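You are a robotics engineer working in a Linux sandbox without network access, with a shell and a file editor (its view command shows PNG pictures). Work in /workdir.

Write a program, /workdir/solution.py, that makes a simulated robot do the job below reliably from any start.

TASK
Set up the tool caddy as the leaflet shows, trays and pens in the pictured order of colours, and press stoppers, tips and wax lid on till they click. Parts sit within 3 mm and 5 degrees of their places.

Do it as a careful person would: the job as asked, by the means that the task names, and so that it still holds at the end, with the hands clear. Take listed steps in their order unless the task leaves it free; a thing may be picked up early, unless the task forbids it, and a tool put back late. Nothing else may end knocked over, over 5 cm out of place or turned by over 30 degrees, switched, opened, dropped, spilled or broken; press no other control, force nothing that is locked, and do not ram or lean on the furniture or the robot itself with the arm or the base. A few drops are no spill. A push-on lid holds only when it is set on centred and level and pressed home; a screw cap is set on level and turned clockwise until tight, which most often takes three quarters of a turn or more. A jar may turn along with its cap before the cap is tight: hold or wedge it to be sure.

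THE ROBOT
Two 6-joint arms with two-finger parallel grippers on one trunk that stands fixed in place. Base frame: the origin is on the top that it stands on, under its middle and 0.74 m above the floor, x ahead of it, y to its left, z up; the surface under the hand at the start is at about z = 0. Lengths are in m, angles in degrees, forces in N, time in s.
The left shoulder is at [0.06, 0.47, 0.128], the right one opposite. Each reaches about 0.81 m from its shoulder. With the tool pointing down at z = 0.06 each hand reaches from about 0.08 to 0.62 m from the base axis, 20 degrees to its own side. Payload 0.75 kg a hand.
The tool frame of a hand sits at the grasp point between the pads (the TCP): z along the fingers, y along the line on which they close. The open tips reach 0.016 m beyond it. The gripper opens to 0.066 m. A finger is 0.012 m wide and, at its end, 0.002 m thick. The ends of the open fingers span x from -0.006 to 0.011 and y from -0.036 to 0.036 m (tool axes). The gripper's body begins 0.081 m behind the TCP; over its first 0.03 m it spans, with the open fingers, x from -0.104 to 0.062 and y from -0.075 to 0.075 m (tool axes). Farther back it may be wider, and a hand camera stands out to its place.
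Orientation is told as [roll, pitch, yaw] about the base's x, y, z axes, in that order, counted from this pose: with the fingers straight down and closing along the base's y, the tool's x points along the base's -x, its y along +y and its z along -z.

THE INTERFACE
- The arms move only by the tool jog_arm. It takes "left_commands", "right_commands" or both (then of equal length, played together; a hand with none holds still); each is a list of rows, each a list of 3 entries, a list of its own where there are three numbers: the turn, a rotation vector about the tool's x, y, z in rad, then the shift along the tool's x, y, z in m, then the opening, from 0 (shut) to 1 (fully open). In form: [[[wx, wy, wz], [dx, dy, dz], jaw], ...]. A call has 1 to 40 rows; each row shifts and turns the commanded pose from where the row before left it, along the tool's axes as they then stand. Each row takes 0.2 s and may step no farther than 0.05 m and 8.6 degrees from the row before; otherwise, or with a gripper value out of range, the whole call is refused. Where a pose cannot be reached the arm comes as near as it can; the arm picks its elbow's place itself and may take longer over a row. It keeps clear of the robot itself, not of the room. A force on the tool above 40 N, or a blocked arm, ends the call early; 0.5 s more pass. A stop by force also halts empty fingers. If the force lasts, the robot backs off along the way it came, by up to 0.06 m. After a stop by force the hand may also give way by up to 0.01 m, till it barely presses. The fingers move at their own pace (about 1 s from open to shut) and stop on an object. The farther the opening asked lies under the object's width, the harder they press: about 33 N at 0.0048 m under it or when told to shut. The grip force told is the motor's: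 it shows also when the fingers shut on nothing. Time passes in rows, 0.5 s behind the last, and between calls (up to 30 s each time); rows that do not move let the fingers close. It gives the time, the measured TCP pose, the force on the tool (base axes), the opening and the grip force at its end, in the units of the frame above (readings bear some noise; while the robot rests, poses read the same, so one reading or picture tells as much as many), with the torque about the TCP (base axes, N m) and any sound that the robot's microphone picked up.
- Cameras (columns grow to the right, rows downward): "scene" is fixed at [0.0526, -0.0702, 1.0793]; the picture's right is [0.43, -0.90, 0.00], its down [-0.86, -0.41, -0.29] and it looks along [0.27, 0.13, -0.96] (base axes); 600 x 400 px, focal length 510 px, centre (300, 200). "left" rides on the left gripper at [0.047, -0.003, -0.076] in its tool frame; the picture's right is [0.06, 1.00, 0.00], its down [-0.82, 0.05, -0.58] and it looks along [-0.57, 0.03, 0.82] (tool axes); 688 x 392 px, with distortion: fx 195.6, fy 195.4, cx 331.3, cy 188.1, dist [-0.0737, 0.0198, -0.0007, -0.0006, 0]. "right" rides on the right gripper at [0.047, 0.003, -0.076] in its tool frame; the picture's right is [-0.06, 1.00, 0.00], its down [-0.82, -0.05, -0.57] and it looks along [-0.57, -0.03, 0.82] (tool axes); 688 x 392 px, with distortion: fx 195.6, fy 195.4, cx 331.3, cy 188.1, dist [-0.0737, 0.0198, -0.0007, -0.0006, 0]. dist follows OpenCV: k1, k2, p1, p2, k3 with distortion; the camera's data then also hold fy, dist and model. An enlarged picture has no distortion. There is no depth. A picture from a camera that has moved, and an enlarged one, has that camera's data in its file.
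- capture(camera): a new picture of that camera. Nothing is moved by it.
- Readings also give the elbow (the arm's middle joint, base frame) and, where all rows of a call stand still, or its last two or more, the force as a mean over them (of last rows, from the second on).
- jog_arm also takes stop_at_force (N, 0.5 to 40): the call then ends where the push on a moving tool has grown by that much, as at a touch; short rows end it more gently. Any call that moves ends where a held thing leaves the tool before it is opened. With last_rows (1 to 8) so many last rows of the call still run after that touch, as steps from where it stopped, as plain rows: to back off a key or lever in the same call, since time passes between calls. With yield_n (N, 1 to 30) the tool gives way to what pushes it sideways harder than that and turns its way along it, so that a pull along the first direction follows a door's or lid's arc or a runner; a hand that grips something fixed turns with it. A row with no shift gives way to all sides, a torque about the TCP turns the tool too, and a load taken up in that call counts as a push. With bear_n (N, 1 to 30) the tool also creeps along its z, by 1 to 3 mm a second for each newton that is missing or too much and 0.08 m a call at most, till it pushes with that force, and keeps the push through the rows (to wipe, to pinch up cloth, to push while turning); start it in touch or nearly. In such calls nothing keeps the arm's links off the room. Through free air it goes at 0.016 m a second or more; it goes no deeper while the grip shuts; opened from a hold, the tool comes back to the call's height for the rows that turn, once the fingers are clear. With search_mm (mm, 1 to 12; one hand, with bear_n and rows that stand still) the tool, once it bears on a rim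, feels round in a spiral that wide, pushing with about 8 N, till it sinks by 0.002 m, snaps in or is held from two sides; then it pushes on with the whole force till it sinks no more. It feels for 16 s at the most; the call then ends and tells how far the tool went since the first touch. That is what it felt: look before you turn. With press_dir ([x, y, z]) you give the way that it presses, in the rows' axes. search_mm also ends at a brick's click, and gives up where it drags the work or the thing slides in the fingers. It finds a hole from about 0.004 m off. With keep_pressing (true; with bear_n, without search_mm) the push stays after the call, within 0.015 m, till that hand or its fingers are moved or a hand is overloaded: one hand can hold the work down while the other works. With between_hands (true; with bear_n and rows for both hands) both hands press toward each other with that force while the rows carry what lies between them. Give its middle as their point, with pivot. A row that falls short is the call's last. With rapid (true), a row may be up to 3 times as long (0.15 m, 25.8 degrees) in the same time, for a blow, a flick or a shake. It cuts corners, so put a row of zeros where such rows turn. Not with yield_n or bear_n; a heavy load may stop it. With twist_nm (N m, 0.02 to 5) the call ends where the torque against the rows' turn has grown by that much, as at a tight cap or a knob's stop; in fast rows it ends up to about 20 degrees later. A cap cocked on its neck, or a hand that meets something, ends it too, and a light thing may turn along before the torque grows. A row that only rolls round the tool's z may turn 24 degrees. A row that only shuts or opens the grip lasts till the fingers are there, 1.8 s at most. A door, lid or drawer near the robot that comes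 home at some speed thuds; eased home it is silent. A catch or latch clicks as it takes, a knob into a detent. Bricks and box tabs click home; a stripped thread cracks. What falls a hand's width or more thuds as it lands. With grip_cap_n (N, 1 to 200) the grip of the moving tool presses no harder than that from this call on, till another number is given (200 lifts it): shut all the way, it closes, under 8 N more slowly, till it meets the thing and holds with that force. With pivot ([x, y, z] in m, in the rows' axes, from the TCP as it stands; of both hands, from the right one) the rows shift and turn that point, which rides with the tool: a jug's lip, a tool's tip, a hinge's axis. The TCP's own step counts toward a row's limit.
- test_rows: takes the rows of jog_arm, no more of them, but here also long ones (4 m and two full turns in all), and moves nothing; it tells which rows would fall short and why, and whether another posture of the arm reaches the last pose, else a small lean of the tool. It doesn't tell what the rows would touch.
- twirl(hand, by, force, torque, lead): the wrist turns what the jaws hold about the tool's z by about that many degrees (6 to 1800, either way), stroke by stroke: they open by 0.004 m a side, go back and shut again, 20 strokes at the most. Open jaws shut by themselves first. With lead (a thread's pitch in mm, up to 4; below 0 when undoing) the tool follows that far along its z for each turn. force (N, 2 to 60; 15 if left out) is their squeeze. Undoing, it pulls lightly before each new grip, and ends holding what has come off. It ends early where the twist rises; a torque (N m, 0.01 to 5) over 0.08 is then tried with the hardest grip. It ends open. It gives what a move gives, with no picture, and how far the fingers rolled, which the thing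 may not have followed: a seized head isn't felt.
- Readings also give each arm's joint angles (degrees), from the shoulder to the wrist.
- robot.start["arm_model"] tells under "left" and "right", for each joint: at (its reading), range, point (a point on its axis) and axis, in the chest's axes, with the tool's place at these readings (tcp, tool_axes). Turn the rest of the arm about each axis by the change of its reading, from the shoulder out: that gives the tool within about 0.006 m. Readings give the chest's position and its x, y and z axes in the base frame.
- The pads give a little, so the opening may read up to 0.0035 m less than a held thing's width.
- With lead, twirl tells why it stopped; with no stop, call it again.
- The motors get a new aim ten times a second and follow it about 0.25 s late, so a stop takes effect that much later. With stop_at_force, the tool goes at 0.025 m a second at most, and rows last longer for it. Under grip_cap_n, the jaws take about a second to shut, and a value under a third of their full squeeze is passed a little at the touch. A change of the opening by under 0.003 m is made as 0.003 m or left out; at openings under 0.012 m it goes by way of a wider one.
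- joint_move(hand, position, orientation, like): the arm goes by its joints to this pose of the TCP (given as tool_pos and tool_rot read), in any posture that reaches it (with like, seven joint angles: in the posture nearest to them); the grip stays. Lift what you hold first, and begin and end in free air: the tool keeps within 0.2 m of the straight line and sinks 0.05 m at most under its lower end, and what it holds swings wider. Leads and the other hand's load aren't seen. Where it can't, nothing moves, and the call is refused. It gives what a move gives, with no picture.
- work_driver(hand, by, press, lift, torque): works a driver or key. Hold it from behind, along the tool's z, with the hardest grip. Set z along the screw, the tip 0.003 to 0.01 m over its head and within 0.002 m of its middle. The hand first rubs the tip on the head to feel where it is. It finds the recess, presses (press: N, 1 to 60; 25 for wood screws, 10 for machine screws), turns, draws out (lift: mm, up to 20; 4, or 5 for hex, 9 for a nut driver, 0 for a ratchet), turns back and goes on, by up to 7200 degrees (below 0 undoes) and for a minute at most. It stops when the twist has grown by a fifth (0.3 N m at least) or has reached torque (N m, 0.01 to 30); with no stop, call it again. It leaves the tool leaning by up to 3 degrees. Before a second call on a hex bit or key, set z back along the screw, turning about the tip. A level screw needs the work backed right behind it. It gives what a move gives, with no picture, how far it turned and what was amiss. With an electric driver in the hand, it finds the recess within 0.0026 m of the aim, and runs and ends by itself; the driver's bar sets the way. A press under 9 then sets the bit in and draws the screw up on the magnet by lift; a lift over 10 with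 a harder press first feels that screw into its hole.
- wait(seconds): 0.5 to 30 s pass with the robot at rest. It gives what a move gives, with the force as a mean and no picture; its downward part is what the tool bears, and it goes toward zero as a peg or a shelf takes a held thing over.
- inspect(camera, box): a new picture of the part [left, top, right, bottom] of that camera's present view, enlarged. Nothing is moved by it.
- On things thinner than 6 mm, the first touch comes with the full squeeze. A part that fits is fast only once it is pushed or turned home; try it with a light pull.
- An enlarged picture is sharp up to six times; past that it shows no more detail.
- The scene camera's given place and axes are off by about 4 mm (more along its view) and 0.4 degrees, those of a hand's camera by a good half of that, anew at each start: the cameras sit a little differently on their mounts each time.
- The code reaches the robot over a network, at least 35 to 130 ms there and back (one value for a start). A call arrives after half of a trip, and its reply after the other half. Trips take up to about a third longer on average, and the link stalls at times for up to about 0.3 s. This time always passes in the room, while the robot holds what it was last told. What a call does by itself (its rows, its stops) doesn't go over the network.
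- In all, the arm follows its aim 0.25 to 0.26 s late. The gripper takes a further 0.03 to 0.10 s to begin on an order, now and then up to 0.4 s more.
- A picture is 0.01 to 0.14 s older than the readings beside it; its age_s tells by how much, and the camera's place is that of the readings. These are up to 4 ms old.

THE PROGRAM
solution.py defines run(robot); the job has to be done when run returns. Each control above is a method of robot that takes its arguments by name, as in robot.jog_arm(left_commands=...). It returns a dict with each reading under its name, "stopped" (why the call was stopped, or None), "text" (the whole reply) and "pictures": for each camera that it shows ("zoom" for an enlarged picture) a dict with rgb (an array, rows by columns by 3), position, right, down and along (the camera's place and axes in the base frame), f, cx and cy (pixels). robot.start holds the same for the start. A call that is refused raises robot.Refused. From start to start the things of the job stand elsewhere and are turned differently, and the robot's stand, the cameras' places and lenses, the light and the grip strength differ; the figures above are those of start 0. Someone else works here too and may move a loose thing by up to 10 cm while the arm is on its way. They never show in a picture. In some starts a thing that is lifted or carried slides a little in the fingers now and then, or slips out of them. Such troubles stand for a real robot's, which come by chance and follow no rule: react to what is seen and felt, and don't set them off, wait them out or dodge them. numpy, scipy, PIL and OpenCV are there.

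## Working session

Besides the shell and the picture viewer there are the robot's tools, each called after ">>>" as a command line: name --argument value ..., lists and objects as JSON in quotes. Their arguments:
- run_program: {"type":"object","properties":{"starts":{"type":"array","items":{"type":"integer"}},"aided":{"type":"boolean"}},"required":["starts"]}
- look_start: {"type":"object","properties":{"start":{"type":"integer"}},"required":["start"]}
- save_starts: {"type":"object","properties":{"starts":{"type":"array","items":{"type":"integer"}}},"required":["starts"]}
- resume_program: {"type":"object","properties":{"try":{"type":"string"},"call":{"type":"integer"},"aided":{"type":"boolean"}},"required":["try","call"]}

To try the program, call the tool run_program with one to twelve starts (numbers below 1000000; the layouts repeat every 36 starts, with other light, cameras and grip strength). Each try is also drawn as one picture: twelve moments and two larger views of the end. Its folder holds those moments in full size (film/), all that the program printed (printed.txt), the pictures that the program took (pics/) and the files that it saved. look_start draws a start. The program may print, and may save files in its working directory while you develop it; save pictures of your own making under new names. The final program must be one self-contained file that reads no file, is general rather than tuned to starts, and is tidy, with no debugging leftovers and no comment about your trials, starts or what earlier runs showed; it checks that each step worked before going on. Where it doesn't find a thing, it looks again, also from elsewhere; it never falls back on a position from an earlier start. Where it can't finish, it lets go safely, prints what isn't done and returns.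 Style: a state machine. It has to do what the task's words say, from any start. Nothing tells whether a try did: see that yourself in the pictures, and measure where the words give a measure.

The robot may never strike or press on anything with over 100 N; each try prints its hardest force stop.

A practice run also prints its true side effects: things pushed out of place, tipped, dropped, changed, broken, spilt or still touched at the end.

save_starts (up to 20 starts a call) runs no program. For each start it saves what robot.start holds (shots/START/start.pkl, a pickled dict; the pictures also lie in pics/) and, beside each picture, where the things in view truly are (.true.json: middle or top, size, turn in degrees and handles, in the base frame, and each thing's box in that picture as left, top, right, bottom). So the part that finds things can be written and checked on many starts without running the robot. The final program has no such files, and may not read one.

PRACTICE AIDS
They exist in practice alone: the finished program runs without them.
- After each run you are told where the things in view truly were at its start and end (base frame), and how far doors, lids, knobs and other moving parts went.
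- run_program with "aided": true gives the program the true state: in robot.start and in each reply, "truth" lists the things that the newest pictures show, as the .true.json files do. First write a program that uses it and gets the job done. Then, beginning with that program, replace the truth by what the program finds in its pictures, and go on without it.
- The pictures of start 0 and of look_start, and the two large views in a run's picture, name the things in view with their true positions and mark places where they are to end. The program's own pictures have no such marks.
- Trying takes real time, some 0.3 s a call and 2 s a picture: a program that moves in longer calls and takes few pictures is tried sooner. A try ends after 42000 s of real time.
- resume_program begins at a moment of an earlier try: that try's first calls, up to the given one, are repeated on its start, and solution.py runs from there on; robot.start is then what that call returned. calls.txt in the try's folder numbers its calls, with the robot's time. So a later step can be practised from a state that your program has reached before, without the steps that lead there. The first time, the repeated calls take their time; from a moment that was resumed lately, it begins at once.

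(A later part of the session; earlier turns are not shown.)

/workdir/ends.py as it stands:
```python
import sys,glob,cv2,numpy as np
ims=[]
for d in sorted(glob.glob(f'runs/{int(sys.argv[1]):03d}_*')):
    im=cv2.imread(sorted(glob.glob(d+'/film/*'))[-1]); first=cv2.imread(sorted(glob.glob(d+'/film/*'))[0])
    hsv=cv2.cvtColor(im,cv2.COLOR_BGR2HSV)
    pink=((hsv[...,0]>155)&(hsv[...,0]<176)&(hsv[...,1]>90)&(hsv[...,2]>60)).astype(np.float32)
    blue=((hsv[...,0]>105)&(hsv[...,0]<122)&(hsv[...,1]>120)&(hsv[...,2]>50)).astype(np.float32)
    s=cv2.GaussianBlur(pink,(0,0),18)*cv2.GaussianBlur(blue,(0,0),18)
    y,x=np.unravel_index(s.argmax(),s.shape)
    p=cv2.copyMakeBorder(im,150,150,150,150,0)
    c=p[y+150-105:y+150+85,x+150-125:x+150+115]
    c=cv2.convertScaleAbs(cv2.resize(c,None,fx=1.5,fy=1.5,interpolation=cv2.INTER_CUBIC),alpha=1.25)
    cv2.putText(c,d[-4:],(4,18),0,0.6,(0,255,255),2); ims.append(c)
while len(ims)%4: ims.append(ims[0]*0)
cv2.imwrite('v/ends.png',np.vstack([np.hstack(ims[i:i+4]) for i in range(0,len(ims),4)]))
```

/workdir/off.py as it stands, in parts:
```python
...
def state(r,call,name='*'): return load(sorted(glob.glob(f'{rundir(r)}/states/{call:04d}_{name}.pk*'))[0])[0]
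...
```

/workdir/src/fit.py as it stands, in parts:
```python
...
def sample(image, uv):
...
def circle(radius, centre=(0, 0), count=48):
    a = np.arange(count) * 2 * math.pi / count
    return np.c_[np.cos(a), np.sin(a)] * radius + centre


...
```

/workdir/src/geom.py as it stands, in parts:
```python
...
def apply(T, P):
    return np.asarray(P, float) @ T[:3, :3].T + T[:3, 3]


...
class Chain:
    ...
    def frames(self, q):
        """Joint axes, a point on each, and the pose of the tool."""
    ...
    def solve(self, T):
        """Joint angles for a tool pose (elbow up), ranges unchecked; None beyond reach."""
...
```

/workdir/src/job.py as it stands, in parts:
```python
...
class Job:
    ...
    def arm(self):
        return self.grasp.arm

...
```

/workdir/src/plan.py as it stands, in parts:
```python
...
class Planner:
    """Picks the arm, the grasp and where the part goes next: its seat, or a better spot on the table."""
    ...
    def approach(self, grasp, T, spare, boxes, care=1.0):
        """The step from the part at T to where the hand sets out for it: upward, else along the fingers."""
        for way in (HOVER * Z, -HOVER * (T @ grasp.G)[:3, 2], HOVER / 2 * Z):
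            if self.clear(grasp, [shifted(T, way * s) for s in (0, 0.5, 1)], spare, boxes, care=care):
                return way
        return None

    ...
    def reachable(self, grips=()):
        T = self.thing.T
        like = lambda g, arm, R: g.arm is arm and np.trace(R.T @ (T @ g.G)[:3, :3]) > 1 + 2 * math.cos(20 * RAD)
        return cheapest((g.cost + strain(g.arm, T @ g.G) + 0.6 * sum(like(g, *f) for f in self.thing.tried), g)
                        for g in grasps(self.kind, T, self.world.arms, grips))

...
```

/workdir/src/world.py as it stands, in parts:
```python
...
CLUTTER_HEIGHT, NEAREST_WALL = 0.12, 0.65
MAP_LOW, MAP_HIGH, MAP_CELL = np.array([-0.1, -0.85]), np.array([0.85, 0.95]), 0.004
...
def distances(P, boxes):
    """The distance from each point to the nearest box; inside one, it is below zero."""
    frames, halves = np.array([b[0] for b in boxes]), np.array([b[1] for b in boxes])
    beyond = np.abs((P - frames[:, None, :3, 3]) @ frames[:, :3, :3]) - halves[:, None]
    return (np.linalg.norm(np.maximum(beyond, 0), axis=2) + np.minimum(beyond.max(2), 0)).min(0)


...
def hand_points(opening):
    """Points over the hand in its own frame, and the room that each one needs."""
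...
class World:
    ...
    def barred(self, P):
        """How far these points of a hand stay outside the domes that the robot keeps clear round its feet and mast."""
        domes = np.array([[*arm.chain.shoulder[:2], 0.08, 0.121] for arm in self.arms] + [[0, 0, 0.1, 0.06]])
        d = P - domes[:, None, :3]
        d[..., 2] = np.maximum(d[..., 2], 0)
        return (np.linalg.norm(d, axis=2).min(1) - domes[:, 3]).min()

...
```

View /workdir/v/a.png

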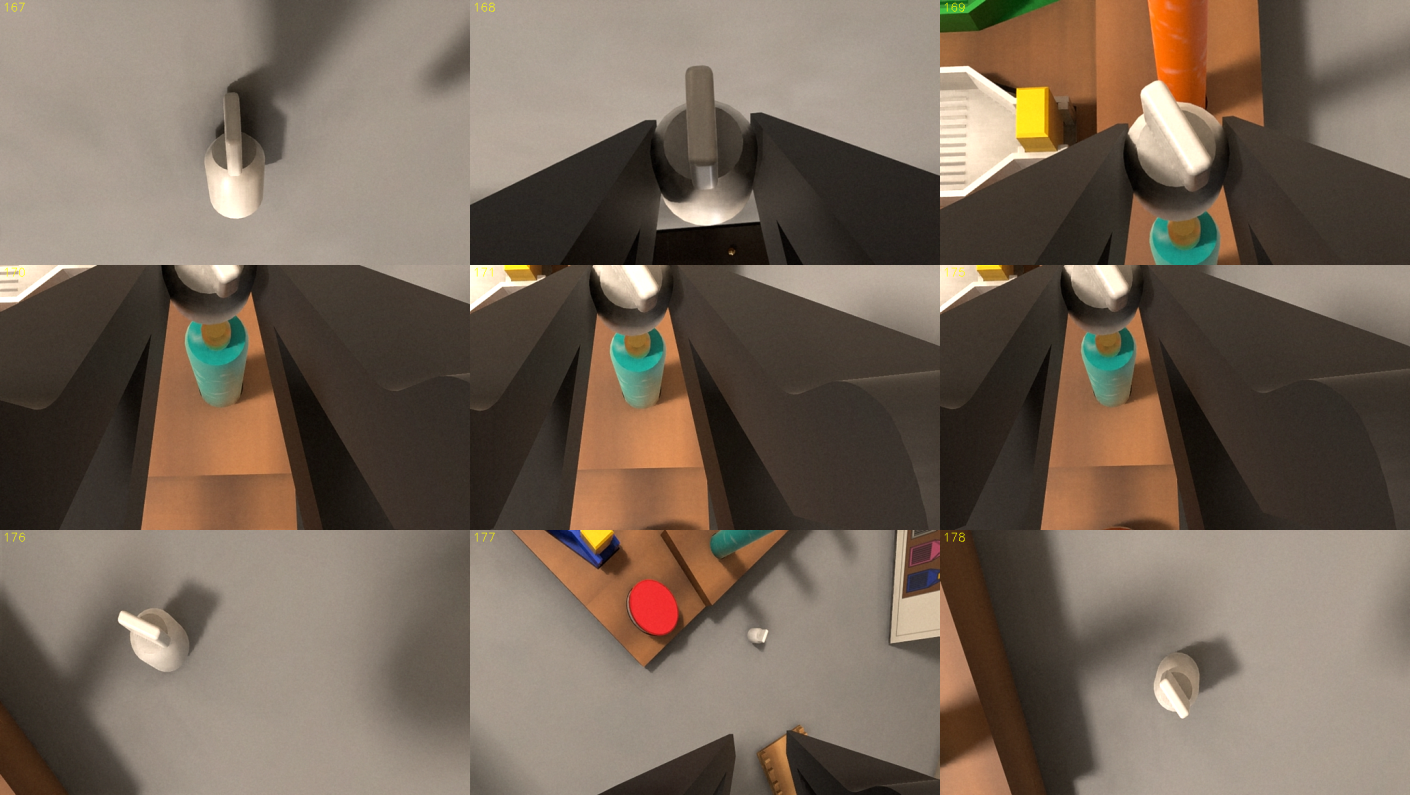

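```bash
cd /workdir && cat > t67.py <<'E'
from off import *
import world as W
job=state('75:6428',421,'plan'); w=job.world; t=job.thing; P=Planner(w,t)
def parts(g,T,spare):
    a=g.arm; q=a.solve(T@g.G)
    if q is None: return None
    H,need=hand_points(g.width+spare); _,j,F=a.chain.frames(q+a.zeros); Q=apply(a.stand@F,H)
    beside=sample(w.clutter,(Q[:,:2]-MAP_LOW)/MAP_CELL); cl=np.hypot(beside,np.maximum(Q[:,2]-CLUTTER_HEIGHT,0))-need
    low=Q[beside<0.008,2].min(initial=1)
    return np.array([(Q[:,2]-need).min(),(distances(Q,P.now[a])-need).min(),cl.min(),low,w.barred(apply(F,w.open_hand))])*1000
for c,g in P.reachable():
    T=t.T@g.G; print(round(c,2),g.arm.name,round(g.width*1000),'z',T[:3,2].round(2),'x',T[:3,0].round(1),'table/box/clutter/low/dome',parts(g,t.T,0.009).round(0),P.approach(g,t.T,0.009,P.now) is not None)
im=np.dstack([(w.clutter>0)*255]*3).astype(np.uint8); px=lambda p:tuple(((np.array(p[:2])-MAP_LOW)/MAP_CELL).astype(int).tolist())
cv2.circle(im,px(t.middle),3,(0,0,255),-1); cv2.circle(im,px(job.arms[1].chain.shoulder),30,(255,0,0),1)
cv2.imwrite('v/a.png',cv2.resize(im[:200].transpose(1,0,2)[::-1,::-1],None,fx=2,fy=2))
E
python t67.py
```

```text
0.0 right 14 z [ 0.  0. -1.] x [ 0.9  0.3 -0. ] table/box/clutter/low/dome [   5.   -4.    1. 1000.  -29.] False
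0.0 right 14 z [ 0.  0. -1.] x [-0.9 -0.3  0. ] table/box/clutter/low/dome [   5.   50.    0. 1000.    2.] True
0.02 right 14 z [-0.12 -0.04 -0.99] x [ 0.9  0.3 -0.1] table/box/clutter/low/dome [  5.  12.  -0. 100. -12.] False
0.02 right 14 z [-0.12 -0.04 -0.99] x [-0.9 -0.3  0.1] table/box/clutter/low/dome [   5.   53.    1. 1000.   16.] True
0.02 right 14 z [ 0.12  0.04 -0.99] x [0.9 0.3 0.1] table/box/clutter/low/dome [   5.  -23.    2. 1000.  -45.] False
0.02 right 14 z [ 0.12  0.04 -0.99] x [-0.9 -0.3 -0.1] table/box/clutter/low/dome [  5.  36.  -1. 104. -11.] False
0.07 right 14 z [ 0.24  0.09 -0.97] x [0.9 0.3 0.3] table/box/clutter/low/dome [   4.  -36.   10. 1000.  -61.] False
0.07 right 14 z [ 0.24  0.09 -0.97] x [-0.9 -0.3 -0.3] table/box/clutter/low/dome [   4.   23.    7. 1000.  -23.] False
0.07 right 14 z [-0.24 -0.09 -0.97] x [-0.9 -0.3  0.3] table/box/clutter/low/dome [   4.   51.    0. 1000.   31.] True
0.07 right 14 z [-0.24 -0.09 -0.97] x [ 0.9  0.3 -0.3] table/box/clutter/low/dome [  4.  29.  -1. 113.   6.] False
0.15 right 14 z [-0.36 -0.13 -0.92] x [-0.9 -0.3  0.4] table/box/clutter/low/dome [ 4. 49. -8. 83. 41.] False
0.17 right 14 z [-0.36 -0.13 -0.92] x [ 0.9  0.3 -0.4] table/box/clutter/low/dome [  4.  48.  -4. 108.  25.] False
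0.17 right 14 z [ 0.36  0.13 -0.92] x [-0.9 -0.3 -0.4] table/box/clutter/low/dome [   4.    9.   12. 1000.  -33.] False
0.18 right 14 z [ 0.36  0.13 -0.92] x [0.9 0.3 0.4] table/box/clutter/low/dome [   4.  -36.   16. 1000.  -76.] False
0.27 right 14 z [-0.47 -0.17 -0.87] x [-0.8 -0.3  0.5] table/box/clutter/low/dome [ 3. 42. -8. 74. 41.] False
0.31 right 14 z [-0.47 -0.17 -0.87] x [ 0.8  0.3 -0.5] table/box/clutter/low/dome [ 3. 45. -8. 78. 42.] False
0.35 right 14 z [ 0.47  0.17 -0.87] x [-0.8 -0.3 -0.5] table/box/clutter/low/dome [   3.  -14.   20. 1000.  -40.] False
0.38 right 14 z [ 0.47  0.17 -0.87] x [0.8 0.3 0.5] table/box/clutter/low/dome [   3.  -37.   26. 1000.  -81.] False
0.43 right 14 z [-0.57 -0.2  -0.79] x [-0.7 -0.3  0.6] table/box/clutter/low/dome [ 3. 37. -8. 65. 42.] False
0.48 right 14 z [-0.57 -0.2  -0.79] x [ 0.7  0.3 -0.6] table/box/clutter/low/dome [ 3. 38. -8. 69. 42.] False
0.6 right 26 z [-0. -0. -1.] x [-0.3  0.9  0. ] table/box/clutter/low/dome [  5.  33.  -1. 127. -14.] False
0.6 right 26 z [-0. -0. -1.] x [ 0.3 -0.9 -0. ] table/box/clutter/low/dome [   5.   31.   15. 1000.  -12.] False
0.62 right 14 z [-0.67 -0.23 -0.71] x [-0.7 -0.2  0.7] table/box/clutter/low/dome [ 2. 32. -8. 40. 42.] False
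0.62 right 26 z [ 0.04 -0.12 -0.99] x [-0.3  0.9 -0.1] table/box/clutter/low/dome [  5.  28.  13. 141. -20.] False
0.62 right 26 z [-0.05  0.12 -0.99] x [-0.3  0.9  0.1] table/box/clutter/low/dome [ 5. 38. -8. 97. -7.] False
0.62 right 26 z [-0.05  0.12 -0.99] x [ 0.3 -0.9 -0.1] table/box/clutter/low/dome [   5.   35.    1. 1000.   -5.] False
0.62 right 26 z [ 0.04 -0.12 -0.99] x [ 0.3 -0.9  0.1] table/box/clutter/low/dome [   5.   26.   28. 1000.  -19.] False
0.67 right 26 z [-0.09  0.24 -0.97] x [-0.3  0.9  0.3] table/box/clutter/low/dome [ 4. 42. -8. 91.  1.] False
0.67 right 26 z [-0.09  0.24 -0.97] x [ 0.3 -0.9 -0.3] table/box/clutter/low/dome [ 4. 39. -8. 81. -2.] False
0.67 right 26 z [ 0.08 -0.24 -0.97] x [-0.3  0.9 -0.3] table/box/clutter/low/dome [   4.   24.   25. 1000.  -25.] False
0.67 right 26 z [ 0.08 -0.24 -0.97] x [ 0.3 -0.9  0.3] table/box/clutter/low/dome [   4.   21.   38. 1000.  -23.] False
0.69 right 14 z [-0.67 -0.23 -0.71] x [ 0.7  0.2 -0.7] table/box/clutter/low/dome [ 2. 33. -8. 59. 42.] False
0.75 right 26 z [-0.13  0.36 -0.92] x [-0.3  0.9  0.4] table/box/clutter/low/dome [ 3. 46. -8. 76. 10.] False
0.75 right 26 z [-0.13  0.36 -0.92] x [ 0.3 -0.9 -0.4] table/box/clutter/low/dome [ 3. 44. -8. 70.  2.] False
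0.75 right 26 z [ 0.12 -0.36 -0.92] x [-0.3  0.9 -0.4] table/box/clutter/low/dome [   3.   19.   39. 1000.  -28.] False
0.75 right 26 z [ 0.12 -0.36 -0.92] x [ 0.3 -0.9  0.4] table/box/clutter/low/dome [   3.   17.   45. 1000.  -26.] False
0.84 right 14 z [-0.75 -0.26 -0.61] x [-0.6 -0.2  0.8] table/box/clutter/low/dome [-14.  30.  -8.  30.  42.] False
0.87 right 26 z [ 0.16 -0.47 -0.87] x [-0.3  0.8 -0.5] table/box/clutter/low/dome [   3.   15.   46. 1000.  -29.] False
0.87 right 26 z [-0.17  0.47 -0.87] x [-0.3  0.8  0.5] table/box/clutter/low/dome [ 3. 50. -8. 57. 17.] False
0.87 right 26 z [-0.17  0.47 -0.87] x [ 0.3 -0.8 -0.5] table/box/clutter/low/dome [ 3. 48. -8. 58.  7.] False
0.87 right 26 z [ 0.16 -0.47 -0.87] x [ 0.3 -0.8  0.5] table/box/clutter/low/dome [   3.   13.   52. 1000.  -27.] False
0.93 right 14 z [-0.75 -0.26 -0.61] x [ 0.6  0.2 -0.8] table/box/clutter/low/dome [ 2. 29. -8. 36. 42.] False
1.03 right 26 z [ 0.2  -0.57 -0.79] x [-0.3  0.7 -0.6] table/box/clutter/low/dome [   3.   11.   54. 1000.  -29.] False
1.03 right 26 z [ 0.2  -0.57 -0.79] x [ 0.3 -0.7  0.6] table/box/clutter/low/dome [   3.   -0.   59. 1000.  -27.] False
1.03 right 26 z [-0.2   0.57 -0.79] x [-0.3  0.7  0.6] table/box/clutter/low/dome [ 3. 55. -8. 36. 21.] False
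1.03 right 26 z [-0.2   0.57 -0.79] x [ 0.3 -0.7 -0.6] table/box/clutter/low/dome [ 3. 52. -8. 46. 12.] False
1.1 right 14 z [-0.82 -0.29 -0.5 ] x [-0.5 -0.2  0.9] table/box/clutter/low/dome [-35.  27.  -8.  19.  43.] False
1.2 right 14 z [-0.82 -0.29 -0.5 ] x [ 0.5  0.2 -0.9] table/box/clutter/low/dome [-4. 28. -8. 26. 43.] False
1.22 right 26 z [ 0.23 -0.67 -0.71] x [-0.2  0.7 -0.7] table/box/clutter/low/dome [   2.    6.   62. 1000.  -29.] False
1.22 right 26 z [ 0.23 -0.67 -0.71] x [ 0.2 -0.7  0.7] table/box/clutter/low/dome [   2.  -13.   63. 1000.  -28.] False
1.22 right 26 z [-0.24  0.67 -0.71] x [-0.2  0.7  0.7] table/box/clutter/low/dome [ 2. 55. -8. 15. 23.] False
1.26 right 26 z [-0.24  0.67 -0.71] x [ 0.2 -0.7 -0.7] table/box/clutter/low/dome [ 2. 56. -8. 32. 17.] False
1.44 right 26 z [ 0.26 -0.75 -0.61] x [-0.2  0.6 -0.8] table/box/clutter/low/dome [   2.   -4.   64. 1000.  -29.] False
1.44 right 26 z [ 0.26 -0.75 -0.61] x [ 0.2 -0.6  0.8] table/box/clutter/low/dome [ -15.  -15.   65. 1000.  -27.] False
1.44 right 26 z [-0.26  0.75 -0.61] x [-0.2  0.6  0.8] table/box/clutter/low/dome [-15.  56.  -8.  -6.  26.] False
1.55 right 26 z [-0.26  0.75 -0.61] x [ 0.2 -0.6 -0.8] table/box/clutter/low/dome [ 2. 56. -8. 18. 22.] False
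1.7 right 26 z [-0.29  0.82 -0.5 ] x [-0.2  0.5  0.9] table/box/clutter/low/dome [-35.  56.  -8. -27.  27.] False
1.7 right 26 z [ 0.29 -0.82 -0.5 ] x [ 0.2 -0.5  0.9] table/box/clutter/low/dome [ -35.  -15.   66. 1000.  -26.] False
1.7 right 26 z [ 0.29 -0.82 -0.5 ] x [-0.2  0.5 -0.9] table/box/clutter/low/dome [  -4.  -14.   65. 1000.  -29.] False
```

```bash
cd /workdir && ls && cmp solution.py built_072.py && wc -l solution.py && wc -l src/*.py && grep -n "CLUTTER" src/*.py
```

```text
__pycache__
a.txt
b.txt
build.py
built.py
built_039.py
built_045.py
built_059.py
built_065.py
built_069.py
built_072.py
cal.pkl
cal2.pkl
cal3.pkl
chk.py
conf.json
dev.py
devrun.py
dg.py
e1.py
ed.py
ends.py
exp1.py
fv.py
leaf.pkl
log7.pkl
mont.py
names.py
off.py
pens.pkl
pens.py
pics
probe.py
probe2.pkl
pv.py
refine.py
replay.py
rs.py
runs
shapes_dev.py
shots
solution.py
src
src_bak1
src_bak2
src_bak3
src_bak4
src_bak5
src_bak6
start0
stat0.pkl
stat1.pkl
stub.py
t1.py
t10.py
t11.py
t12.py
t13.py
t14.py
t15.py
t16.py
t17.py
t18.py
t19.py
t2.py
t20.py
t21.py
t22.py
t23.py
t24.py
t25.py
t26.py
t27.py
t28.py
t29.py
t3.py
t30.py
t31.py
t32.py
t33.py
t34.py
t35.py
t36.py
t37.py
t38.py
t39.py
t4.py
t40.py
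t41.py
t42.py
t43.py
t44.py
t45.py
t46.py
t47.py
t48.py
t49.py
t5.py
t50.py
t51.py
t52.py
t53.py
t54.py
t55.py
t56.py
t57.py
t58.py
t59.py
t6.py
t60.py
t61.py
t62.py
t63.py
t64.py
t65.py
t66.py
t67.py
t7.py
t8.py
t9.py
tr.sh
truthlist.py
v
vw.py
walls.pkl
2649 solution.py
   240 src/arm.py
   373 src/fit.py
   154 src/geom.py
   441 src/job.py
   311 src/look.py
   214 src/parts.py
   226 src/plan.py
   408 src/sight.py
    38 src/tracing.py
   299 src/world.py
  2704 total
src/world.py:6:CLUTTER_HEIGHT, NEAREST_WALL = 0.12, 0.65
src/world.py:112:        return np.minimum(room, np.hypot(beside, np.maximum(P[:, 2] - CLUTTER_HEIGHT, 0)))
```

```bash
cd /workdir && python ends.py 74 2>&1 | tail -3; ls -la v/ends.png
```

```text
-rw-r--r-- 1 agent agent 1592628 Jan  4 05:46 v/ends.png
```

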